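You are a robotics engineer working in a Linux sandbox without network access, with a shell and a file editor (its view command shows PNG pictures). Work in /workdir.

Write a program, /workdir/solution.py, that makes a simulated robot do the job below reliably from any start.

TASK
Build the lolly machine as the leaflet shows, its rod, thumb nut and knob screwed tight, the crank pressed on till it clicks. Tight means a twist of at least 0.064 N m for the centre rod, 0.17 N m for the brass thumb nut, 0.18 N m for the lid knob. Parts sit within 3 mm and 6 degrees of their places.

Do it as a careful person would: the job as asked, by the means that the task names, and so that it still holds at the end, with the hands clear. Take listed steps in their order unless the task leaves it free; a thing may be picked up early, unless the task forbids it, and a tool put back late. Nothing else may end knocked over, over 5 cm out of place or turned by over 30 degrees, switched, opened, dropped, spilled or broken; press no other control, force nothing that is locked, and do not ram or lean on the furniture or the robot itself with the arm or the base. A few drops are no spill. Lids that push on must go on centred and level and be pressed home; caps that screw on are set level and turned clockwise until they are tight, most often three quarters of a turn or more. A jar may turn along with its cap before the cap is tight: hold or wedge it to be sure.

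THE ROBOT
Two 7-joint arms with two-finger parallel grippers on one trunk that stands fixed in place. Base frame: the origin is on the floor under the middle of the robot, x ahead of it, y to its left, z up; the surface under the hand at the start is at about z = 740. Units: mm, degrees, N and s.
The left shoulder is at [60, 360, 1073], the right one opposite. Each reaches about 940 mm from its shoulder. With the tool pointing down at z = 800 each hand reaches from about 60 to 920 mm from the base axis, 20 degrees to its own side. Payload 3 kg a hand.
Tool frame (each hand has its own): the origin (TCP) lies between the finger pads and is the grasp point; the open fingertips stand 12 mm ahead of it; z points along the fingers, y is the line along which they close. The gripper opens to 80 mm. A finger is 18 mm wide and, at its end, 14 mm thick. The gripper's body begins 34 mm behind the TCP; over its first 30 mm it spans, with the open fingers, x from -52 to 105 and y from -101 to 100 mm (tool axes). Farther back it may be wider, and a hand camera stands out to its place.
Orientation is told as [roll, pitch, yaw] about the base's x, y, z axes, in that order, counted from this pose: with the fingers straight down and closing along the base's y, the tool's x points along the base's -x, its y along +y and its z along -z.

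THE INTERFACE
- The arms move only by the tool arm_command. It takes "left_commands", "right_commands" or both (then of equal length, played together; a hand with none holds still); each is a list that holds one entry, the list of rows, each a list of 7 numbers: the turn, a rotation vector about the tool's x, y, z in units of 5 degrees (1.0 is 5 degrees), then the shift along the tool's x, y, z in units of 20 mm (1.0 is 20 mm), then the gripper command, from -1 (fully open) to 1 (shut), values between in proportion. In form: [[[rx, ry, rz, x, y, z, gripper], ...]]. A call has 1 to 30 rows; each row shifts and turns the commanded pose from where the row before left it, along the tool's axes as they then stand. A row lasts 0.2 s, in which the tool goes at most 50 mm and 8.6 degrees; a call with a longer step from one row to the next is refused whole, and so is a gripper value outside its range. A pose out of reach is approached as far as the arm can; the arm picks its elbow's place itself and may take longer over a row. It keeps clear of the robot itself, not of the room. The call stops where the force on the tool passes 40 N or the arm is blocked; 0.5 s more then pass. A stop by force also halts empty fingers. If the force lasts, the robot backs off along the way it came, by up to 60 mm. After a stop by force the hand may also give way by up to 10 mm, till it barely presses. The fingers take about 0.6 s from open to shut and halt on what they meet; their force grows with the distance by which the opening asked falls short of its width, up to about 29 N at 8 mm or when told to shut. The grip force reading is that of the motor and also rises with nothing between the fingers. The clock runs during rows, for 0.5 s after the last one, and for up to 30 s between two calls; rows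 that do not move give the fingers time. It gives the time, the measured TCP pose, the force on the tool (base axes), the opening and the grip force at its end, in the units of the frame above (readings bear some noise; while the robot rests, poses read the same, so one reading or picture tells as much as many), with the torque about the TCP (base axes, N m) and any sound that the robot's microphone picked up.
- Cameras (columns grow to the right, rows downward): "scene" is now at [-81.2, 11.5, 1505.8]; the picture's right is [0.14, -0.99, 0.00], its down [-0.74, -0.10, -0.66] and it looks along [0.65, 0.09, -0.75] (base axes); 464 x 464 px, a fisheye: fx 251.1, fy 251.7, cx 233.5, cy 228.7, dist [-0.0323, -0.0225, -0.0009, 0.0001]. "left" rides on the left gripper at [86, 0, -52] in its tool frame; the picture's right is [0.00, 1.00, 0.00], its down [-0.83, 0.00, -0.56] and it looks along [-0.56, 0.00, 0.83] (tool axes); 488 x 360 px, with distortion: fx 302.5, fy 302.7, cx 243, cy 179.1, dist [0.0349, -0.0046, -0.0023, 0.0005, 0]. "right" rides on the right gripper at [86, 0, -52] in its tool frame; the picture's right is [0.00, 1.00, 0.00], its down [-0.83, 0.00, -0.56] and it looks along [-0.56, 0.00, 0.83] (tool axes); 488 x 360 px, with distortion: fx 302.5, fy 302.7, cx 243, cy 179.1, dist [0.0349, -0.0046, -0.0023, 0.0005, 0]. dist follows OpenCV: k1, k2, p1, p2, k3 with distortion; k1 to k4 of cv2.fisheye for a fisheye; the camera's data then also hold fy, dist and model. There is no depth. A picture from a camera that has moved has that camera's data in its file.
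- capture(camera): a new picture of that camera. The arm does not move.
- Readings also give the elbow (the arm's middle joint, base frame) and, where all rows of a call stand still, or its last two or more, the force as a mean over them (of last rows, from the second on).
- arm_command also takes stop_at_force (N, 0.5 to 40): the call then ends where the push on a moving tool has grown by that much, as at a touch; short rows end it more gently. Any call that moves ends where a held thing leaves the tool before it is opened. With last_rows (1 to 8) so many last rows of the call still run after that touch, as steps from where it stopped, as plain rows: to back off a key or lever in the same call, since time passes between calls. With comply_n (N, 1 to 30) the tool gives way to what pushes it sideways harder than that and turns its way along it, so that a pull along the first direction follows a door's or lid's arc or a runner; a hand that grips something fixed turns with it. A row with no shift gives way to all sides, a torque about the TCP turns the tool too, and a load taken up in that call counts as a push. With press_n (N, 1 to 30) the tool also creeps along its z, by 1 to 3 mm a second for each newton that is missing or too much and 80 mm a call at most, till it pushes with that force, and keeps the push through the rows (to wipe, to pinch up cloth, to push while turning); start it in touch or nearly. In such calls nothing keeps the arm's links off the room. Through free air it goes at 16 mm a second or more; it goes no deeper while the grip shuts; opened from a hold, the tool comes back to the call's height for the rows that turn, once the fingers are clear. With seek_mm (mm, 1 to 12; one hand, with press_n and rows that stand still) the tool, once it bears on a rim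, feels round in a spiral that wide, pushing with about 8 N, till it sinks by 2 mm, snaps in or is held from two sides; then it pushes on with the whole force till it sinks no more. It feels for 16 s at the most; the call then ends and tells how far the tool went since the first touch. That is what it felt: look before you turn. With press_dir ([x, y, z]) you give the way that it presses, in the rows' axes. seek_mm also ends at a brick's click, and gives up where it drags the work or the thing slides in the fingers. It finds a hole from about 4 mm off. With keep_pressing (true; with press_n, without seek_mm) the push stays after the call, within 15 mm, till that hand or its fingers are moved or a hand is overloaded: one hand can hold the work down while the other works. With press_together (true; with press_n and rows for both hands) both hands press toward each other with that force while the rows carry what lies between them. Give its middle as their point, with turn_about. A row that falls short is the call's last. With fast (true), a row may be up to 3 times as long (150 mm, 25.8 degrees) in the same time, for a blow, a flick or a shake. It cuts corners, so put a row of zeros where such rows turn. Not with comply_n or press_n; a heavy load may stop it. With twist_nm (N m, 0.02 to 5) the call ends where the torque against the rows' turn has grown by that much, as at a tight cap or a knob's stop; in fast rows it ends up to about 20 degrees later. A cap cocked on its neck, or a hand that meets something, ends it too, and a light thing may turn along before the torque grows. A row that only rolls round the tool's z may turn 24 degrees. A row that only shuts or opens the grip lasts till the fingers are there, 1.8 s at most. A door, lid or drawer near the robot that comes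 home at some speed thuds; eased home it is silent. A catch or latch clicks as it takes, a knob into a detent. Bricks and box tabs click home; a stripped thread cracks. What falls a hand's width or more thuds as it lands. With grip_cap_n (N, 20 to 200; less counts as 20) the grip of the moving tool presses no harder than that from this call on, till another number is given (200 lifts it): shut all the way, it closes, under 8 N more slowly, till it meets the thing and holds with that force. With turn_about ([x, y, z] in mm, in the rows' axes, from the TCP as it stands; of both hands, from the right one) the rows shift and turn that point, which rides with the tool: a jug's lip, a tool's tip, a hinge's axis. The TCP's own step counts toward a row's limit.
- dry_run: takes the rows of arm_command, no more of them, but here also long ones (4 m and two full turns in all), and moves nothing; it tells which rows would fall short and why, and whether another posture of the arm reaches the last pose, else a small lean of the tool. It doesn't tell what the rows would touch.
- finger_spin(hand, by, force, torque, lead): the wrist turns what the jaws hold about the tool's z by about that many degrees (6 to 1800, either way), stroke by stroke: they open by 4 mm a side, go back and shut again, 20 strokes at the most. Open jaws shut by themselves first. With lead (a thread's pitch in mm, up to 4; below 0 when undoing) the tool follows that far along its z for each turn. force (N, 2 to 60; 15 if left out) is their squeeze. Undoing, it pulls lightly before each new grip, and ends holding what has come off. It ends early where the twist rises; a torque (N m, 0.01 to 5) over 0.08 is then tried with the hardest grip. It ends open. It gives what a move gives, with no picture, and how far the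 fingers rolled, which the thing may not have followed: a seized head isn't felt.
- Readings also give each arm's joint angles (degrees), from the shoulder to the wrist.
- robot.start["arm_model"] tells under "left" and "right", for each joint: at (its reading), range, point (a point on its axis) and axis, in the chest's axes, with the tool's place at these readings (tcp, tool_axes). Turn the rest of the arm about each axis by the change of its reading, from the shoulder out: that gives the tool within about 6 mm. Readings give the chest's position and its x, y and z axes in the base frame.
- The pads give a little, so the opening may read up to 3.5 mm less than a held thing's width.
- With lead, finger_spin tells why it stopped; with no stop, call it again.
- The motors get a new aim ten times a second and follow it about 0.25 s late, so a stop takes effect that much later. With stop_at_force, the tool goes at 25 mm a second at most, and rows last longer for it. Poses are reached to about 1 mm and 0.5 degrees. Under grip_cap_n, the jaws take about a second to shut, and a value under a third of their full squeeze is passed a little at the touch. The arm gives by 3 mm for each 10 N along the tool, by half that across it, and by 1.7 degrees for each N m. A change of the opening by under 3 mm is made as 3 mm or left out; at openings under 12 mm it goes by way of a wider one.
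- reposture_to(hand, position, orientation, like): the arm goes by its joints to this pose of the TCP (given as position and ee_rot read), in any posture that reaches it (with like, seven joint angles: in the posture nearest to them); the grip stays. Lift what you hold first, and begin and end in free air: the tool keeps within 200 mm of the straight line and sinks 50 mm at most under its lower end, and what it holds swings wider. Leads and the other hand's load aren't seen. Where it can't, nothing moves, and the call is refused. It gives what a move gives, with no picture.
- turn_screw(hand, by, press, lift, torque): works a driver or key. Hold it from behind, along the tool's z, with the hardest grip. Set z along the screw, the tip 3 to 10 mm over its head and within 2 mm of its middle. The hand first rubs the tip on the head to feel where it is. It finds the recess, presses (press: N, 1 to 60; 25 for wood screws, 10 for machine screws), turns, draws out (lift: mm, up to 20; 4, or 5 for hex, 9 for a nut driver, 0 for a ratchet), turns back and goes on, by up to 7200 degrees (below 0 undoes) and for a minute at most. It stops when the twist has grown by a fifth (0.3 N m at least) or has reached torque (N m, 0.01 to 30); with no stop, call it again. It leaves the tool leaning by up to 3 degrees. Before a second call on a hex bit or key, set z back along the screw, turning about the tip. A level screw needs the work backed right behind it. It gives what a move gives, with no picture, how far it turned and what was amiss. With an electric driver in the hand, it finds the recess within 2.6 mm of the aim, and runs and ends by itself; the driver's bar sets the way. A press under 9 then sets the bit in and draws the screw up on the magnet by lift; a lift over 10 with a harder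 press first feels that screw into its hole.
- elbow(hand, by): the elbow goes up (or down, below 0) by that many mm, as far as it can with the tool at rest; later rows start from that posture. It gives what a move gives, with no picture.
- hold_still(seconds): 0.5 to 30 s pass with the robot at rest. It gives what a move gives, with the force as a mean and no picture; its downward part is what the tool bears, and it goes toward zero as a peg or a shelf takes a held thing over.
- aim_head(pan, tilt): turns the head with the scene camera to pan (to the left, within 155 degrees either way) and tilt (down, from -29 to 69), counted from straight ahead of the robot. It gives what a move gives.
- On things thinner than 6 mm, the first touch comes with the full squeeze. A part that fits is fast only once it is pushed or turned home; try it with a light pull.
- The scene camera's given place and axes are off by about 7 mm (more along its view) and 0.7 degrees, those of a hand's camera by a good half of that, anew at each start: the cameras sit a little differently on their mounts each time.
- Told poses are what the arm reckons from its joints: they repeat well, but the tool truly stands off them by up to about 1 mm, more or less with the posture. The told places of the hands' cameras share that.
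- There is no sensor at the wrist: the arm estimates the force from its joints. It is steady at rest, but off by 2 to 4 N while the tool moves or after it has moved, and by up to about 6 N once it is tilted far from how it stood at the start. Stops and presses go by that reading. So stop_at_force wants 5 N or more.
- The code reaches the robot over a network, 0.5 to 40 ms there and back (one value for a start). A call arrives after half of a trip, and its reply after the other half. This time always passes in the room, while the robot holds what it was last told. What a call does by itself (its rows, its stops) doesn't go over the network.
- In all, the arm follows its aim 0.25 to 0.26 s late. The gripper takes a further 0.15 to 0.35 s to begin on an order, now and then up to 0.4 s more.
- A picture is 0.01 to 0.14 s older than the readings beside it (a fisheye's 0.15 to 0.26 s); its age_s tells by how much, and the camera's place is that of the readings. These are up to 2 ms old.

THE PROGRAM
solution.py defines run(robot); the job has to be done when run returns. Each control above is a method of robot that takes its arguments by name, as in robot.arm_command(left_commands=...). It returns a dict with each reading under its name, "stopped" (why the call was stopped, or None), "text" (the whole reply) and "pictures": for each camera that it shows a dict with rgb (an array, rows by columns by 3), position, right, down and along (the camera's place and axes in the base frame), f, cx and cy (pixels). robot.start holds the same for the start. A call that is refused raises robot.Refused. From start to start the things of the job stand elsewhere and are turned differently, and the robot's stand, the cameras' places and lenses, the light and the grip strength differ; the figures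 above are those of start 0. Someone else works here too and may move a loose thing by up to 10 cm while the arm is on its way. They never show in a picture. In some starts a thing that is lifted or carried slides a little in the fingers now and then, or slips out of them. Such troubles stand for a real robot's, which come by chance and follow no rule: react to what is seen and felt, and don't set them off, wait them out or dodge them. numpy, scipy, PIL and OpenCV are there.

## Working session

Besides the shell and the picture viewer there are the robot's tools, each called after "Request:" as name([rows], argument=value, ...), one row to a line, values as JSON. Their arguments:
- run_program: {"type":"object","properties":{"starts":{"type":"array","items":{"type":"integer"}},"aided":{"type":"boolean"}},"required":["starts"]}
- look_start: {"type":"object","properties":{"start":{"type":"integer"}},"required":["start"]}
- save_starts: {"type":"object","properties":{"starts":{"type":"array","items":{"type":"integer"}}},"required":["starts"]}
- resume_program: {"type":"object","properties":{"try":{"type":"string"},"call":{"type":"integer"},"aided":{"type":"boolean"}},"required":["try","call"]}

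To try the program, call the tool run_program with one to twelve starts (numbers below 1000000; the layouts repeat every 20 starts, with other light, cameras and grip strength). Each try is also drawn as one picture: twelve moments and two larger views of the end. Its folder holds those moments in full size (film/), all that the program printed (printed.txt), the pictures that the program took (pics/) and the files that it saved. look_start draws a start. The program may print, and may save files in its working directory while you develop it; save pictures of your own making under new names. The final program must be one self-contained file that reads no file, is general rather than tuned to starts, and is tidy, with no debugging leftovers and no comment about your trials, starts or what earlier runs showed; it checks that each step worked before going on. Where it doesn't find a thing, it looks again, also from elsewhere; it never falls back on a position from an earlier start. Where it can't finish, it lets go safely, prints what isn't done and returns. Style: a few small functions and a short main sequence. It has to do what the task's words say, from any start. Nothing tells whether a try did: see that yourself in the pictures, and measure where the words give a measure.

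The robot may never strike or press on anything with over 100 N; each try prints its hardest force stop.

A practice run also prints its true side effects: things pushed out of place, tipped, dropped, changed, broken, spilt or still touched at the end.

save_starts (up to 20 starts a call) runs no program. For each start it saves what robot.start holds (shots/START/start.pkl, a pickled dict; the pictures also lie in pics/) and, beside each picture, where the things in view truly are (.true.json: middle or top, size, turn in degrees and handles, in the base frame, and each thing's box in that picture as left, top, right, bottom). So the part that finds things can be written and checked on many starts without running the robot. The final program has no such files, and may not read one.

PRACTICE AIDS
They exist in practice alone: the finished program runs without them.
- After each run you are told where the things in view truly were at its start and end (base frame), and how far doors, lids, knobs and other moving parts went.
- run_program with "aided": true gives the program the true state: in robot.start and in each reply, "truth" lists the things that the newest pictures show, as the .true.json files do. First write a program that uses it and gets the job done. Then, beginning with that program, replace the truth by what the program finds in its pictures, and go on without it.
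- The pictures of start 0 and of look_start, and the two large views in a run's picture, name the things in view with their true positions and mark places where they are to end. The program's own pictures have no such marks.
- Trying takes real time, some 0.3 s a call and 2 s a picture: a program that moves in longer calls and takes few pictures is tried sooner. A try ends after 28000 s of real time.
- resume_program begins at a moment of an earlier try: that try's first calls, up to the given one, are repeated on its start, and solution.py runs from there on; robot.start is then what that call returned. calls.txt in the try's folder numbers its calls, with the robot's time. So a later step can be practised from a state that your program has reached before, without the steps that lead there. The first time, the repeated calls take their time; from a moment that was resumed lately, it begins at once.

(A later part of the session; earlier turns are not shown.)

```bash
cd /workdir && cat old/src1/h_skills.py dev/common.py dev/e8.py dev/e9.py
```

```text
# ---------------------------------------------------------------- handling parts

def turns_of(name):
    """The turns about the upright that leave a part looking the same."""
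    return [np.eye(4)] if name in KEYED else [turn(z=yaw) for yaw in range(0, 360, 15)]


def plan(bench, name):
    """The best (room, hand, grip, turn on the table, turn in the machine) for fitting a part."""
    options, turns, grips = [], np.array(turns_of(name)), GRIPS[name]
    seat_turns = np.array([turn(z=yaw) for yaw in (0, -8, 8, -16, 16)]) if name == 'dish' else turns
    seats = bench.places['body'] @ SEATS[name] @ seat_turns
    for hand, grip in itertools.product(bench.hands, grips.poses):
        take = bench.rate(hand, bench.places[name] @ turns @ grip, grips.opening, [name])
        put = bench.rate(hand, seats @ grip, grips.opening, [name, *bench.machine()])
        options.append((min(take.max(), put.max()), hand, grip, turns[take.argmax()], seat_turns[put.argmax()]))
    return max(options, key=lambda option: option[0])


def measure(bench, hand, name):
    """Refines the place of a thing on the table from where the hand is now."""
    view, place = hand.look(), bench.places[name]
    spread = (3, 3, 0.1, 0, 0, 4 * (name in KEYED))
    pose, share = fit([view], SHAPES[name], place, spread, (8, 5, 3, 2, 2), shift(*place[:3, 3]))
    debug('measure', name, view, [(name, pose)], as_six(inv(place) @ pose), share)
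    bench.places[name] = pose


def take(bench, hand, name, grip):
    grips = GRIPS[name]
    bench.park(bench.other(hand))
    hand.opening = 80
    bench.travel(hand, shift(z=60) @ bench.places[name] @ grip)
    measure(bench, hand, name)
    goal = bench.places[name] @ grip
    hand.opening = grips.opening
    hand.reach(shift(z=25) @ goal)
    hand.settle(goal)
    hand.grip(0)
    hand.load, hand.held = name, inv(grip)
    del bench.places[name]
    debug('gripped', name, None, None, hand.width, hand.force)
    hand.reach(shift(z=50) @ goal, speed=100)


def measure_load(hand, view):
    name = hand.load
    spread = (1, 0.1, 0.05, 0.05, 3, 0.05) if name == 'coin' else (1, 0.5, 0.05, 1, 3, 1)
    pose, share = fit([view], SHAPES[name], hand.pose @ hand.held, spread, (10, 6, 4, 3, 2, 2), hand.pose)
    debug('load', name, view, [(name, pose)], as_six(inv(hand.pose) @ pose @ inv(hand.held)), share)
    hand.held = inv(hand.pose) @ pose
    view.blockers.append((SHAPES[name], pose))


def measure_machine(bench, view):
    body, names = bench.places['body'], [name for name in bench.machine()]
    seats = [SEATS.get(name, np.eye(4)) for name in names]

    def moved(values):
        return body @ nudge([*values[:3], 0, 0, values[3]])

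    values, hits = adjust(lambda v: [(view, SHAPES[name], inv(view.camera) @ moved(v) @ seat)
                                       for name, seat in zip(names, seats)], (3, 3, 0.1, 2), (8, 5, 3, 2, 2))
    bench.places['body'] = moved(values)
    debug('machine', '', view, list(bench.machine().items()), values, np.array([share([h]) for h in hits]))


def aim_for(hand, goal):
    """The tool pose that brings the held part to a goal; a round part keeps the tool's heading."""
    if hand.load not in KEYED:
        goal = goal @ turn(z=yaw_of(inv(goal) @ hand.pose @ hand.held))
    return goal @ inv(hand.held)


def line_up(bench, hand, above):
    """Holds the load at an offset from its seat, going by a picture that shows both."""
    view = hand.look()
    measure_load(hand, view)
    measure_machine(bench, view)
    hand.settle(aim_for(hand, bench.places['body'] @ above @ SEATS[hand.load]))


def bring(bench, name, above):
    """Fetches a part and lines it up with its seat."""
    room, hand, grip, on_table_turn, in_machine_turn = plan(bench, name)
    debug('plan', name, None, None, hand.side, room)
    bench.places[name] = bench.places[name] @ on_table_turn
    take(bench, hand, name, grip)
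    bench.travel(hand, bench.places['body'] @ above @ SEATS[name] @ in_machine_turn @ inv(hand.held))
    line_up(bench, hand, above)
    return hand


def slot_in(bench, hand, gap):
    """Enters a plate corner first, along the slot's back wall, and lowers it to `gap` above its seat."""
    mouth = bench.places['body'] @ shift(0, -53.4, 82)
    corner = [(-17.5, -2, 4, 11), (-17.5, -2, -4.5, 11), (-17.5, 1, -4.5, 11), (-25.2, 1, -4.5, 11),
              (-25.8, 1, -5, 6), (-25.8, 0.6, -6, 3), (-25, 0, -8, 0)]
    path = [aim_for(hand, mouth @ shift(x, y, z) @ turn(y=-lean) @ shift(x=25)) for x, y, z, lean in corner]
    hand.settle(path[0])
    for pose in path[1:]:
        hand.move(pose, speed=25, stop_at_force=12)
        debug('slot', '', None, None, as_six(inv(mouth) @ hand.pose @ hand.held @ shift(x=-25)), hand.force @ mouth[:3, :3])
    hand.move(aim_for(hand, bench.places['body'] @ shift(z=gap) @ SEATS[hand.load]), speed=25, stop_at_force=8)


def brace_poses():
    """Tool poses in the body's frame with the shut fingertips just behind it, opposite the crank shaft."""
    poses = []
    for roll, (yaw, tilt) in itertools.product(span(50, 12.5), [(-90, -12), (-90, -25), (-90, -38), (90, 50)]):
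        pose = turn(y=roll) @ tool(yaw=yaw, tilt=tilt)
        poses.append(shift(0, 42, 76) @ pose @ shift(-8.7 * np.sign(tilt), 0, -12))
    return np.array(poses)


def plan_brace(bench, hand, pressing):
    """The room and the pose for the other hand to back the body while `hand` is at the pose `pressing`."""
    other, poses = bench.other(hand), bench.places['body'] @ brace_poses()
    apart = gap_between(other.spheres(other.postures(poses)[0], 0), hand.spheres(hand.postures([pressing])[0], 40)[0])
    room = np.minimum(bench.rate(other, poses, 0, bench.machine()), apart)
    return room.max(), poses[room.argmax()]


def leave(bench,hand,name,opening,up=50):
    hand.grip(opening); hand.load=None; bench.built.append(name)
    hand.reach(shift(z=up)@hand.pose,speed=100); measure_machine(bench,hand.look()); tell(bench,'body',name); save(bench,name)
def off(bench,hand): return as_six(inv(bench.places['body']@SEATS[hand.load])@hand.pose@hand.held)
def lower(bench,hand,entry,gap,pecks=((0,0),(0,0),(0,.6),(0,-.6),(.8,0),(-.8,0))):
    name=hand.load
    for dx,dy in pecks:
        line_up(bench,hand,shift(dx,dy,entry+3))
        goal=lambda z: aim_for(hand,bench.places['body']@shift(dx,dy,z)@SEATS[name])
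        hand.move(goal(max(entry-4,gap)),speed=6,stop_at_force=5)
        say('entry',dx,dy,off(bench,hand),hand.force,hand.torque)
        if not hand.stopped:
            hand.move(goal(gap),speed=25,stop_at_force=6); say('down',off(bench,hand),hand.force); return
        hand.reach(shift(z=4)@hand.pose,speed=50)
    raise Trouble('no entry')
def slide(bench,hand,*zs,speed=25):
    for z in zs:
        hand.move(aim_for(hand,bench.places['body']@shift(z=z)@SEATS[hand.load]),speed=speed,stop_at_force=5); say('down',z,off(bench,hand),hand.force)
    measure_load(hand,hand.look()); tell(bench,hand.load)
def seek(bench,hand):
    hand.stay(3,press_n=6,seek_mm=3); say('sought',off(bench,hand),hand.force)
def spin(bench,hand,tq,lead):
    name=hand.load
    for i in range(3):
        hand.call('finger_spin',hand=hand.side,by=1080,force=25,torque=tq,lead=lead); t=hand.text; hand.opening=float(hand.width)
        say(off(bench,hand),hand.joints); snap(hand); tell(bench,name,'body')
        if 'twist' in t: break
def run(robot):
    bench=begin(robot)
    hand=bring(bench,'dish',shift(z=20)); lower(bench,hand,5.7,1); leave(bench,hand,'dish',50)
    hand=bring(bench,'chute',shift(z=66)); slot_in(bench,hand,42); say('down',off(bench,hand)); leave(bench,hand,'chute',58)
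    hand=bring(bench,'coin',shift(z=38)); slot_in(bench,hand,13); say('down',off(bench,hand)); leave(bench,hand,'coin',9)
    hand=bring(bench,'crank',shift(y=-16)); save(bench,'crank0')
    other=bench.other(hand); B=bench.places['body']
    room,pose=plan_brace(bench,hand,aim_for(hand,B@SEATS['crank'])); say('brace',room,as_six(inv(B)@pose@inv(DOWN)))
    other.opening=0; away=B@shift(0,25,0)@inv(B)
    bench.travel(other,away@pose); snap(other)
    other.move(B@shift(0,-3,0)@inv(B)@pose,speed=15,stop_at_force=5); say('braced',as_six(inv(B)@other.pose@inv(pose)@B),other.force@B[:3,:3])
    line_up(bench,hand,shift(y=-11)); save(bench,'crank1')
def run(robot):
    bench=begin(robot,'029_start#/nut0.pkl'); hand=bench.hands[0]
    seek(bench,hand); slide(bench,hand,12); slide(bench,hand,0,speed=8); spin(bench,hand,0.25,1.25); save(bench,'nut1'); leave(bench,hand,'nut',40,up=60)
    hand=bring(bench,'lid',shift(z=57)); tell(bench,'lid'); slide(bench,hand,-3,speed=10); leave(bench,hand,'lid',80,up=70)
    hand=bring(bench,'knob',shift(z=23)); tell(bench,'knob'); slide(bench,hand,0,speed=8); save(bench,'knob0')
    if off(bench,hand)[2]>10: seek(bench,hand); slide(bench,hand,0,speed=8)
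    spin(bench,hand,0.25,1.25); save(bench,'knob1'); leave(bench,hand,'knob',44,up=50)
```

```bash
cd /workdir && cat lg show.py off.py sv.py && cat dev/e5.py dev/e6.py dev/e7.py && ls runs
```

```text
#!/bin/bash
cat $(ls -d /workdir/runs/$1* | tail -1)/log.txt | cut -c1-${2:-250}
# usage: show.py run cols scale d001 d002:z ...   (:z = zoom on items, :r = raw)
from dimfit import *
def dbg(run,tag):
    d=pickle.load(open(glob.glob('/workdir/runs/%s*/dbg/d%03d.pkl'%(run,int(tag)))[0],'rb'))
    return View(d['pic'],d['camera'],[(FINGER if n=='finger' else SHAPES[n],p) for n,p in d['blockers']]),d
if __name__=='__main__':
    ims=[]; sc=float(sys.argv[3])
    for a in sys.argv[4:]:
        t,_,m=a.partition(':'); run=sys.argv[1]
        if '/' in t: run,t=t.split('/')
        v,d=dbg(run,t); items=[(SHAPES[n],p) for n,p in d['items'] or [] if n in SHAPES]
        if m=='r' or not items: im=cv2.resize((255*(v.rgb[::-1,::-1,::-1]/255.)**.7).astype(np.uint8),None,fx=sc,fy=sc,interpolation=cv2.INTER_CUBIC)
        else: im=overlay(v,items,size=int(400*sc)) if m=='z' else overlay(v,items,sc,999)
        cv2.putText(im,a+' '+d['what'],(3,im.shape[0]-5),0,0.45,(0,255,255),1); ims.append(im)
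    montage(ims,int(sys.argv[2]),'/workdir/tmp/m.png')
import glob,pickle,time,sys,types
exec(''.join(open(f).read() for f in sorted(glob.glob('/workdir/src/[a-y]_*.py'))))
np.set_printoptions(suppress=True,linewidth=200,precision=1)
from tools import montage
import dimfit as _d
true_pose,survey_data,NAMES=_d.true_pose,_d.survey,_d.NAMES
LAY=pickle.load(open('/workdir/tmp/layouts.pkl','rb'))
def debug(*a): pass
def mkbench(k):
    r=types.SimpleNamespace(start=pickle.load(open('/workdir/shots/%d/start.pkl'%k,'rb')))
    b=Bench(r); b.places={n:true_pose(t) for n,t in LAY[k].items()}; return b
# offline survey bench: sv.load(k) -> bench, views
from off import *
import off,os
_C='/workdir/tmp/centred.pkl'
CEN=pickle.load(open(_C,'rb')) if os.path.exists(_C) else {}
def load(k):
    S=survey_data(k); b=Bench(types.SimpleNamespace(start=pickle.load(open('/workdir/shots/%d/start.pkl'%k,'rb')))); views={h:[] for h in b.hands}
    for d in S['data'][:8]:
        h=b.hands[d['hand']=='right']; h.pose=np.array(d['tool']); h.width=np.array(d['width'])
        if not views[h]: h.mount=inv(h.pose)@off._d.cam(d['pic'])
        views[h].append(View(d['pic'],h.pose@h.mount,[(FINGER,h.pose@f) for f in h.fingers()]))
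    for h in views:
        if (k,h.side) in CEN: shift_mount(h,views[h],CEN[k,h.side])
        else:
            m=h.mount; centre_camera(h,views[h]); CEN[k,h.side]=inv(m)@h.mount; pickle.dump(CEN,open(_C,'wb'))
    return b,views
def truth(k): return {n:true_pose(t) for n,t in LAY[k].items()}
import pickle,time,os
def tool(x,y,z,yaw=0,pitch=0): return shift(x,y,z)@turn(z=yaw)@turn(y=pitch)@DOWN
def told(rep,h):
    T=shift(*rep[h+'_position']); T[:3,:3]=Rotation.from_euler('xyz',rep[h+'_ee_rot'],degrees=True).as_matrix(); return T@DOWN
def rows(a,b,n,g):
    rv=as_six(inv(a)@b)[3:]/n; d=(b[:3,3]-a[:3,3])/n; out=[]; R=a[:3,:3]
    for i in range(n):
        out.append([float(v) for v in (*rv/5,*(R.T@d)/20,g)]); R=R@turn(*rv)[:3,:3]
    return out
def run(robot):
    np.set_printoptions(suppress=True,precision=2,linewidth=200)
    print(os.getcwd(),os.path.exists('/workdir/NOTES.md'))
    h='right'; S=dict(aim=told(robot.start,h),g=-1)
    def go(T,n=None,g=None,say='',**k):
        if g is not None: S['g']=g
        s=as_six(inv(S['aim'])@T); n=n or int(max(np.linalg.norm(s[:3])/40,np.linalg.norm(s[3:])/8))+1
        rep=robot.arm_command(**{h+'_commands':[rows(S['aim'],T,n,S['g'])]},**k); S['aim']=T; P=told(rep,h)
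        print(say,'err',P[:3,3]-T[:3,3],as_six(P@inv(T))[3:],'F',rep[h+'_contact_force'],rep[h+'_width'],rep['stopped'] or '')
        if rep['stopped']: S['aim']=P; print(P[:3,3])
        return rep
    A=tool(400,-80,790)
    go(tool(400,-80,1000),g=1); A=tool(330,-90,790); go(tool(330,-90,1000)); go(A,say='arrive'); go(A,3,say='wait')
    for d in (.2,.4,.6,1,.6,.2,-.2,-.6): go(shift(x=d)@A,say='x%s'%d)
    for d in (.3,.6,1,.6,.2,-.2,-.6): go(shift(y=d)@A,say='y%s'%d)
    for d in (10,5,0,-5,-20): go(shift(z=d)@A,3,say='z%s'%d)
    rep=go(tool(330,-90,745),15,stop_at_force=6,say='touch'); print(rep['text'])
    rep=go(S['aim'],10,press_n=10,say='press'); print(told(rep,h)[:3,3]); S['aim']=told(rep,h)
    go(S['aim'],3,say='after')
    go(tool(330,-90,900))
    B=on_table(476,20,-58)@shift(0,27)
    go(B@tool(0,0,160,90),g=0.5); go(B@tool(0,0,119,90),4); go(S['aim'],3,say='still')
    go(S['aim'],1,g=1,say='shut'); go(S['aim'],3,say='still')
    go(B@tool(0,0,135,90),6,say='lift'); rep=go(S['aim'],4,say='still'); print(rep['text'])
    rep=robot.capture(camera=h); print([t for t in rep['truth'] if 'body' in t['name']])
    go(B@tool(0,0,135,130),say='turn'); go(B@tool(0,0,119,130),6,say='down'); go(S['aim'],1,g=.5); go(B@tool(0,0,200,130))
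    rep=robot.capture(camera=h); print([t for t in rep['truth'] if 'body' in t['name']])
def run(robot):
    np.set_printoptions(suppress=True,precision=0,linewidth=200)
    A={h:Hand(robot,h) for h in('left','right')}
    def go(h,T,say):
        a=A[h]; q,s=a.postures([T])
        if s[0]<0: print(say,'infeasible',q[0],s[0].round()); return
        a.move(*a.swing(a.pose,T))
        print(say,q[0],a.joints,'err',np.linalg.norm(as_six(inv(T)@a.pose)).round(1),a.stopped or '')
        return 1
    go('left',tool(330,600,1080,30),'park')
    h='right'
    for yaw in (0,100,140,180,220,180,100,0,-50,-90):
        if go(h,tool(560,-130,1020,yaw,45),'top%d'%yaw) and yaw in(140,180,-90): robot.capture(camera='scene')
    for yaw in (-80,0,60,120,180): go(h,tool(560,-250,940,yaw,-24),'under%d'%yaw)
    for yaw in (180,130): go(h,tool(560,-330,800,yaw,45),'low%d'%yaw)
    go(h,tool(560,-250,1000,130),'up'); go(h,tool(560,-250,1000,0),'up')
def run(robot):
    bench=begin(robot,'019*/coin.pkl'); hand=bench.hands[0]; B=bench.places['body']
    hand.opening=0; hand.settle(B@tool(0,-55,135))
    for z in np.arange(129,111,-1.5):
        hand.move(B@tool(0,-55,z),speed=25); say(z,(inv(B)@hand.pose)[2,3]-12.5-100.5,hand.force)
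        if hand.force[2]>20: break
    hand.reach(B@tool(0,-55,160)); snap(hand); tell(bench,'coin','body')
002_start1
003_start16
004_start0
005_start0
007_start20
008_start21
008_start22
008_start23
008_start24
008_start25
008_start26
008_start27
008_start28
008_start29
008_start30
008_start31
008_start32
009_start33
009_start34
009_start35
009_start36
009_start37
009_start38
009_start39
010_start0
011_start18
012_start18
013_start0
014_start0
015_start0
016_start2
017_start2
018_start22
019_start22
020_start22
021_start22
021_start42
021_start62
022_start22
022_start42
022_start62
023_start22
024_start22
025_start22
026_start22
027_start22
028_start22
029_start22
030_start22
031_start22
```

View /workdir/start0/pics/000_scene.png

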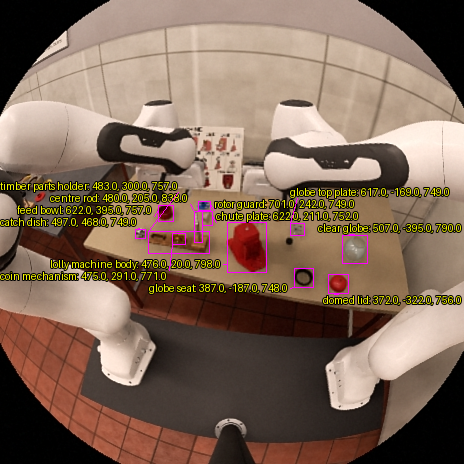

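```bash
cd /workdir && for r in 022_start22 023 024 025 026 027 028; do echo == $r; ./lg $r 200 | head -70; done
```

```text
== 022_start22
[36 37s] calibrated   [-0.54  0.69  0.28  0.34  0.33  0.19  0.43 -0.83  1.14 -0.56 -0.01  0.33  0.21 -0.1   0.22 -0.22  0.09 -0.08]
[37 41s] SAVED survey
[37 41s] plan dish  right 14.01
[43 51s] measure dish d001 [ 0.06 -2.   -0.01  0.    0.    0.  ] 0.55
[49 57s] gripped dish  40.6 [-0.5  0.7 -0.9]
[54 64s] load dish d002 [ 0.04 -0.01 -0.   -0.07 -0.21 -0.  ] 0.58
[54 64s] machine  d003 [ 0.1   0.52 -0.05 -0.19] [0.46]
[60 68s] load dish d004 [-0.01 -0.03 -0.   -0.04 -0.01  0.01] 0.58
[60 68s] machine  d005 [ 0.08 -0.21 -0.07 -0.17] [0.49]
[65 73s] entry 0 0 [ -0.31  -0.18   1.32   0.12  -0.01 -15.66] [0.1 0.3 0.3] [-0.02 -0.15  0.06]
[66 74s] down [  0.09  -0.15   1.32   0.12  -0.01 -15.66] [-1.1  0.6  0.5]
[70 77s] machine  d006 [-0.35  0.11 -0.    0.2 ] [0.52 0.56]
[70 77s] TRUTH body [ -0.54 -26.64  58.12] yaw 0.34 tilt 0 [  0. 117.] @ 70
[70 77s] TRUTH dish [ -0.06 -85.77  17.12] yaw -15.66 tilt 0 [ 8. 26.] @ 70
[71 78s] SAVED dish
[71 78s] plan chute  right 28.76
[75 84s] measure chute d007 [ 0.11 -0.34  0.1   0.   -0.11 -0.38] 0.55
[78 88s] gripped chute  49.6 [1.1 1.6 1.3]
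[83 95s] load chute d008 [-0.4   0.01 -0.01  0.07  1.06  0.11] 0.77
[83 95s] machine  d009 [ 0.06 -0.06  0.02  0.23] [0.56 0.52]
[92 102s] slot   [-17.32  -2.72  -5.02   0.11 -11.21   0.04] [-1.26  0.81  1.5 ]
[93 103s] slot   [-17.48   0.49  -4.25  -0.4  -11.    -0.15] [-3.22 -2.64  0.  ]
[94 104s] slot   [-24.47   0.97  -5.02  -0.1  -10.91  -0.2 ] [ 0.29 -2.59 -0.1 ]
[95 105s] slot   [-26.17   1.23  -4.46   0.38  -6.05   0.16] [-0.12 -1.11  0.  ]
[96 106s] slot   [-26.31   1.24  -6.66  -0.07  -3.02   0.09] [-1.74  0.48 -0.1 ]
[97 107s] slot   [-25.3    0.5   -6.98   0.04   0.    -0.01] [-3.64  1.84  0.3 ]
[98 108s] down [-0.24  0.36 42.82  0.14  0.1  -0.03]
[102 112s] machine  d010 [-0.8   0.02  0.   -0.03] [0.58 0.34 0.46]
[102 112s] TRUTH body [  0.11 -26.59  58.1 ] yaw 0.13 tilt 0 [  0. 117.] @ 102
[102 112s] TRUTH chute [  0.63 -61.64  40.1 ] yaw 0.13 tilt 0 [26. 54.] @ 102
[103 113s] SAVED chute
[103 113s] plan coin  left 5.81
[109 123s] measure coin d011 [-0.14  1.05 -0.04  0.    0.06  1.77] 0.52
[115 129s] gripped coin  4.6 [-0.4  0.4 -0.2]
[120 136s] load coin d012 [-1.07 -0.03 -0.    0.   -2.04 -0.  ] 0.5
[120 136s] machine  d013 [ 0.06  1.04  0.04 -0.04] [0.45 0.72 0.5 ]
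[129 143s] slot   [-16.35  -1.94  -4.77   0.26 -10.94  -0.3 ] [ 1.59 -1.19 -0.2 ]
[130 144s] slot   [-18.05   1.09  -4.32  -0.28 -11.14   0.26] [-0.45 -2.04 -0.9 ]
[131 145s] slot   [-24.     0.7   -3.92   0.3  -11.14   0.1 ] [2.86 0.71 0.  ]
[132 146s] slot   [-25.13   0.58  -4.87  -0.23  -6.14  -0.42] [ 2.76 -2.1   0.2 ]
[133 147s] slot   [-26.6    0.82  -6.27  -0.    -2.74  -0.02] [ 1.92 -1.56 -1.5 ]
[134 148s] slot   [-26.78   0.92  -7.91   0.1    0.16   0.08] [-1.38 -3.01  0.5 ]
[135 149s] down [-0.81  0.31 13.02  0.2   0.26 -0.03]
[139 152s] machine  d014 [-2.86  3.18  0.01 -0.73] [0.42 0.53 0.5  0.34]
[139 152s] TRUTH body [  0.07 -28.04  58.05] yaw -0.1 tilt 0 [  0. 117.] @ 139
[139 152s] TRUTH coin [ -0.92 -63.25  77.05] yaw -1.1 tilt 91 [ 54. 100.] @ 139
[140 153s] SAVED coin
[140 153s] plan crank  left 11.69
[144 158s] measure crank d015 [ 0.83 -1.13  0.27  0.    0.1   0.4 ] 0.59
[150 165s] gripped crank  38.9 [-0.9  1.3 -0.5]
[155 174s] load crank d016 [-0.66 -0.06 -0.    0.03  1.3   0.07] 0.62
[155 174s] machine  d017 [ 0.75 -0.16  0.04 -0.72] [0.43 0.63 0.21 0.15]
[160 178s] SAVED crank0
[160 178s] brace 20.13 [  6.04  53.    83.88 -37.94  20.   -82.29]
[164 186s] snap  d018
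[165 189s] braced [-0.26 -1.65 -0.43  0.18  0.11 -0.37] [-2.75  3.45 -0.5 ]
[167 190s] load crank d019 [-0.1   0.06  0.   -0.03  1.4  -0.13] 0.61
[167 190s] machine  d020 [-0.34 -0.3   0.05  0.3 ] [0.46 0.64 0.37 0.25]
[172 194s] SAVED crank1
== 023
[172 0s] [ -0.11 -10.77   0.18  -0.31  -0.1   -0.23]
[173 196s] touch [-0.56 -0.61 -0.66 -0.11  0.2   0.28] [-1.03 -3.01 -1.2 ] [3.  1.9 0. ]
[175 197s] snap  d001
[176 203s]    > arm_command left hand out of reach, approached as far as the arm can: row 10 (row 10: the arm would meet the robot's body; short by 0.0 mm and 0.0 degrees) | the left tool went since t
[176 203s] sought [ 1.28 24.5  -0.66 -2.81  0.03 -1.33] [-2.46 -3.74 -1.4 ] 38.9
[178 204s] snap  d002
[178 204s] TRUTH body [  2.12 -19.33  57.96] yaw -1.69 tilt 0 [  0. 117.] @ 178
[178 204s] TRUTH coin [  1.38 -54.55  76.96] yaw -1.69 tilt 90 [ 54. 100.] @ 178
[178 204s] TRUTH crank [  0.78 -69.67  71.96] yaw -1.69 tilt 90 [64. 80.] @ 178
[182 207s] machine  d003 [ 3.14  1.66  0.02 -2.25] [0.23 0.2  0.1  0.4  0.18]
[182 207s] TRUTH body [ -0.2  -21.01  57.94] yaw 0.56 tilt 0 [  0. 117.] @ 182
[182 207s] TRUTH crank [  0.43 -71.37  70.94] yaw 0.56 tilt 92 [62. 79.] @ 182
[183 208s] SAVED crank
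[185 209s] snap  d004
== 024
[173 195s] 0 [-0.68 -9.02 -0.12 -0.31 -0.1  -0.23] [-0.42 -0.84 -1.8 ]
[174 196s] 1 [-0.35 -7.08 -0.52 -0.31 -0.1  -0.23] [-0.07 -1.41 -1.8 ]
[175 197s] 2 [-0.13 -5.17 -0.65 -0.41 -0.1  -0.23] [-0.33 -1.84 -2.3 ]
[176 198s] 3 [ 0.02 -2.42  0.38 -0.31 -0.1  -0.23] [ 0.15 -0.49 -2.2 ]
[177 199s] 4 [-0.04 -0.94 -0.35 -0.41  0.   -0.23] [ 0.12 -0.19 -2.9 ]
[178 200s] 5 [ 0.3  -0.34 -0.61 -0.61  0.   -0.23] [-0.27 -3.54 -2.3 ]
[179 200s] 6 [ 0.23  0.42 -0.57 -0.81  0.   -0.23] [-0.13 -7.24 -2.5 ]
[180 201s] 7 [ 0.36  1.41 -0.5  -0.91  0.   -0.33] [-0.22 -9.56 -2.3 ]
[181 202s] 8 [ 0.82  2.96 -0.5  -0.91  0.   -0.33] [ -1.07 -12.25  -1.1 ]
[182 203s] 9 [ 1.28  4.61 -0.6  -0.91  0.1  -0.42] [ -2.23 -14.87   0.  ]
[183 204s]    > arm_command heard: snap
[183 204s] 10 [ 1.18  6.18 -0.43 -1.01  0.   -0.53] [ -2.36 -16.69   1.  ]
[185 205s] snap  d001
[185 205s] TRUTH body [  1.49 -23.41  57.96] yaw -0.69 tilt 0 [  0. 117.] @ 185
[185 205s] TRUTH coin [  1.75 -58.54  76.96] yaw -0.69 tilt 90 [ 54. 100.] @ 185
[185 205s] TRUTH crank [  1.15 -73.66  71.96] yaw -0.69 tilt 90 [64. 80.] @ 185
[186 206s] relax [ 0.7   3.59 -0.14 -0.71  0.   -0.43] [-1.03 -5.12 -3.3 ]
[188 207s] snap  d002
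[188 207s] TRUTH body [  1.68 -25.4   57.96] yaw -0.69 tilt 0 [  0. 117.] @ 188
[188 207s] TRUTH coin [  0.94 -60.62  76.96] yaw -0.69 tilt 90 [ 54. 100.] @ 188
[188 207s] TRUTH crank [  0.34 -75.74  71.96] yaw -0.69 tilt 90 [64. 80.] @ 188
[192 210s] machine  d003 [ 1.83 -0.47  0.06 -0.91] [0.57 0.62 0.26 0.44 0.36]
[192 210s] TRUTH body [ -0.53 -27.02  57.9 ] yaw 0.22 tilt 0 [  0. 117.] @ 192
[192 210s] TRUTH crank [ -0.08 -77.27  70.9 ] yaw 0.22 tilt 92 [62. 79.] @ 192
[193 211s] SAVED crank
[194 213s] plan rod  right 31.93
[195 214s]    > arm_command left hand out of reach, approached as far as the arm can: row 5 (row 5: the arm would meet the other arm; short by 35.0 mm and 0.0 degrees)
== 025
[196 219s] 31.93 right
[206 233s] rod rod d001 [ 0.54 -1.78  0.92  0.03 -0.13  0.  ] 0.64
[206 233s] rod rod d002 [ 0.54 -1.78  0.92  0.03 -0.13  0.  ] 0.64
[212 240s] 7.5
[213 241s] [ 0.2  0.3 -1. ]
[217 248s] load rod d003 [ 0.11 -0.06  0.    0.08 -0.2   0.01] 0.7
[217 248s] machine  d004 [-0.61 -0.42 -0.    0.53] [0.6  0.62 0.6  0.38 0.14]
[222 252s] SAVED rod0
[223 255s]    > arm_command stopped in row 9 (right hand): the force on the tool changed by as much as was asked; the commanded pose now lies on the row's line, as far along as the tool got
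[223 255s] down [-0.29 -0.28  6.9  -0.12  0.06 44.39] [-0.7  0.8  1.4]
[225 255s] snap  d005
[225 255s] TRUTH rod [  0.14   0.56 202.9 ] yaw -150.31 tilt 0 [111. 295.] @ 225
[225 255s] TRUTH body [ -0.17 -26.61  57.9 ] yaw -0.31 tilt 0 [  0. 117.] @ 225
[226 256s] SAVED rod1
== 026
[227 283s]    > finger_spin fingers rolled: 360.0 | strokes: 3
[227 283s] [ 0.72  0.31  6.3   0.05 -0.09 44.49] [-0.2  0.3  2.2] [ 0.14 -0.03 -0.03] 14.3 [35.5 31.  -8.5 82.8  4.9 66.5 77.4]
[229 284s] snap  d001
[229 284s] TRUTH rod [  0.14   0.56 201.9 ] yaw -150.31 tilt 0 [110. 294.] @ 229
[229 284s] TRUTH body [ -0.17 -26.61  57.9 ] yaw -0.31 tilt 0 [  0. 117.] @ 229
[230 310s]    > finger_spin fingers rolled: 360.0 | strokes: 3
[230 310s] [ 1.11  1.94  5.41  0.4  -0.39 44.29] [-1.5  1.2  1.3] [ 0.02 -0.31  0.12] 14.3 [33.2 30.7 -5.5 83.3  2.9 65.8 78.7]
[232 311s] snap  d002
[232 311s] TRUTH rod [  0.14   0.56 200.9 ] yaw -150.31 tilt 0 [109. 293.] @ 232
[232 311s] TRUTH body [ -0.17 -26.61  57.9 ] yaw -0.31 tilt 0 [  0. 117.] @ 232
[233 338s]    > finger_spin fingers rolled: 360.0 | strokes: 3
[233 338s] [ 2.31  1.93  4.61  0.19 -0.7  44.08] [-0.6  1.   0.9] [-0.03 -0.21  0.05] 14.3 [32.1 30.9 -4.1 82.9  1.8 66.2 79.5]
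[235 339s] snap  d003
[235 339s] TRUTH rod [  0.14   0.56 199.9 ] yaw -151.31 tilt 0 [108. 292.] @ 235
[235 339s] TRUTH body [ -0.17 -26.61  57.9 ] yaw -0.31 tilt 0 [  0. 117.] @ 235
[236 367s]    > finger_spin fingers rolled: 360.0 | strokes: 3
[236 367s] [ 1.64  2.56  3.71  0.3  -0.43 43.89] [0.1 0.5 0.9] [ 0.   -0.09 -0.18] 14.3 [31.4 30.9 -3.2 83.2  1.6 65.8 79.8]
[238 367s] snap  d004
[238 367s] TRUTH rod [  0.14   0.56 198.9 ] yaw -151.31 tilt 0 [107. 291.] @ 238
[238 367s] TRUTH body [ -0.17 -26.61  57.9 ] yaw -0.31 tilt 0 [  0. 117.] @ 238
[239 395s]    > finger_spin fingers rolled: 360.0 | strokes: 3
[239 395s] [ 1.21  0.38  2.8  -0.1  -0.26 43.79] [-0.7  0.8  2.2] [-0.02 -0.23 -0.01] 14.3 [31.  31.1 -2.8 82.9  1.5 66.2 79.9]
[241 396s] snap  d005
[241 396s] TRUTH rod [  1.13   0.66 197.9 ] yaw -151.31 tilt 0 [106. 290.] @ 241
[241 396s] TRUTH body [  0.83 -26.51  57.9 ] yaw -0.31 tilt 0 [  0. 117.] @ 241
[242 430s]    > finger_spin fingers rolled: 317.0 | strokes: 4 | stopped: the twist at the wrist rose to the torque asked for
[242 430s] [  1.23   0.66   1.9   -0.15  -0.02 110.19] [-0.6  1.5  0. ] [0.12 0.03 0.05] 14.3 [22.9 31.4  7.6 82.6 -4.3 66.5 16.6]
[244 431s] snap  d006
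[244 431s] TRUTH rod [  1.13   0.66 196.9 ] yaw -144.31 tilt 0 [105. 289.] @ 244
[244 431s] TRUTH body [  0.83 -26.51  57.9 ] yaw -0.31 tilt 0 [  0. 117.] @ 244
[245 432s] SAVED rod2
== 027
[246 444s]    > finger_spin fingers rolled: 2.0 | strokes: 2 | stopped: the twist at the wrist rose to the torque asked for
[246 444s] 0.1 [  1.11   0.74   2.    -0.15  -0.01 108.09]
[248 445s] snap  d001
[248 445s] TRUTH rod [  1.13   0.66 196.9 ] yaw -147.31 tilt 0 [105. 289.] @ 248
[248 445s] TRUTH body [  0.83 -26.51  57.9 ] yaw -0.31 tilt 0 [  0. 117.] @ 248
[249 456s]    > finger_spin fingers rolled: 2.0 | strokes: 2 | stopped: the twist at the wrist rose to the torque asked for
[249 456s] 0.14 [  0.9    1.17   2.1   -0.06  -0.08 103.19]
[251 457s] snap  d002
[251 457s] TRUTH rod [  1.13   0.66 196.9 ] yaw -150.31 tilt 0 [105. 289.] @ 251
[251 457s] TRUTH body [  0.83 -26.51  57.9 ] yaw -0.31 tilt 0 [  0. 117.] @ 251
[252 472s]    > finger_spin fingers rolled: 90.0 | strokes: 2
[252 472s] 0.2 [ 0.88  0.62  2.6  -0.07 -0.06 73.29]
[254 473s] snap  d003
[254 473s] TRUTH rod [  1.13   0.66 196.9 ] yaw -150.31 tilt 0 [105. 289.] @ 254
[254 473s] TRUTH body [  0.83 -26.51  57.9 ] yaw -0.31 tilt 0 [  0. 117.] @ 254
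[255 487s]    > finger_spin fingers rolled: 90.0 | strokes: 2
[255 487s] 0.3 [ 0.13  0.47  2.7  -0.12  0.06 43.59]
[257 487s] snap  d004
[257 487s] TRUTH rod [  0.14   0.56 196.9 ] yaw -150.31 tilt 0 [105. 289.] @ 257
[257 487s] TRUTH body [ -0.27 -25.61  57.9 ] yaw -0.31 tilt 0 [  0. 117.] @ 257
[258 508s]    > finger_spin fingers rolled: 90.0 | strokes: 2
[258 508s] 0.6 [ 1.05  0.87  3.2  -0.14  0.03 73.89]
[260 508s] snap  d005
[260 508s] TRUTH rod [  0.14   0.56 196.9 ] yaw -150.31 tilt 0 [105. 289.] @ 260
[260 508s] TRUTH body [ -0.27 -25.61  57.9 ] yaw -0.31 tilt 0 [  0. 117.] @ 260
== 028
[249 435s] machine  d001 [ 1.21  0.16  0.   -0.62] [0.61 0.   0.47 0.33 0.23 0.58]
[249 435s] TRUTH body [ -0.09 -26.67  57.9 ] yaw 0.32 tilt 0 [  0. 117.] @ 249
[249 435s] TRUTH rod [ -0.08   0.49 196.9 ] yaw -143.68 tilt 0 [105. 289.] @ 249
[250 436s] SAVED rod
[250 436s] plan bowl  left 38.98
[256 448s] measure bowl d002 [-0.15 -0.73  0.08  0.    0.    0.  ] 0.65
[262 454s] gripped bowl  4.9 [-1.8  1.1  1.5]
[268 467s] load bowl d003 [-0.43  1.37 -0.01  2.01 -0.17  0.54] 0.52
[268 467s] machine  d004 [0.19 2.   0.   0.2 ] [0.47 0.61 0.   0.32 0.56 0.2 ]
[271 470s] SAVED bowl0
[271 470s] TRUTH bowl [  0.62  -0.4  315.9 ] yaw 62.12 tilt 2 [299. 334.] @ 271
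[272 471s] down 170 [  0.85   0.89 170.11   0.32  -0.24 -59.24] [-0.4  0.2  0.1]
[274 472s] load bowl d005 [ 0.09  0.26 -0.01  0.8   0.88 -0.31] 0.53
[274 472s] TRUTH bowl [  0.51   0.59 290.9 ] yaw 62.12 tilt 2 [273. 310.] @ 274
[275 474s] down 130 [  0.01  -0.24 130.13   0.28   0.21 -58.39] [-0.6  0.4  0.2]
[277 475s] load bowl d006 [ 0.17  0.   -0.    0.04 -0.67 -0.17] 0.54
[277 475s] TRUTH bowl [ -0.38  -0.51 250.9 ] yaw 62.12 tilt 2 [233. 270.] @ 277
[278 478s] down 118 [ -0.79  -0.06 118.13  -0.46  -0.19 -58.17] [-0.9  0.1 -0.2]
[280 479s] load bowl d007 [ 0.09  0.05 -0.    0.23  0.53 -0.05] 0.51
[280 479s] TRUTH bowl [ -0.38  -0.51 238.9 ] yaw 62.12 tilt 2 [222. 257.] @ 280
[281 482s] down 60 [ -0.12   0.08  60.47  -0.09   0.24 -57.97] [-0.2  2.5 -0.1]
[283 482s] load bowl d008 [ 0.58  0.09 -0.01  1.34 -0.02 -0.  ] 0.49
[283 482s] TRUTH bowl [ -0.38  -0.51 181.9 ] yaw 62.12 tilt 1 [165. 199.] @ 283
[284 486s] down 1 [ -0.04  -0.07   0.79  -0.23   0.05 -57.24] [-1.8  3.6 -0.2]
[286 486s] load bowl d009 [ 0.51  0.1  -0.01  0.78 -0.45  0.18] 0.48
[286 486s] TRUTH bowl [ -0.38  -0.51 121.9 ] yaw 62.12 tilt 1 [105. 139.] @ 286
[290 492s] machine  d010 [-0.55  0.09 -0.    0.32] [0.53 0.48 0.   0.33 0.47 0.52 0.65]
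[290 492s] TRUTH body [ -0.09 -27.77  57.9 ] yaw -0.2 tilt 0 [  0. 117.] @ 290
[290 492s] TRUTH bowl [  1.16  -0.5  120.9 ] yaw 61.8 tilt 0 [105. 138.] @ 290
[291 493s] SAVED bowl
```

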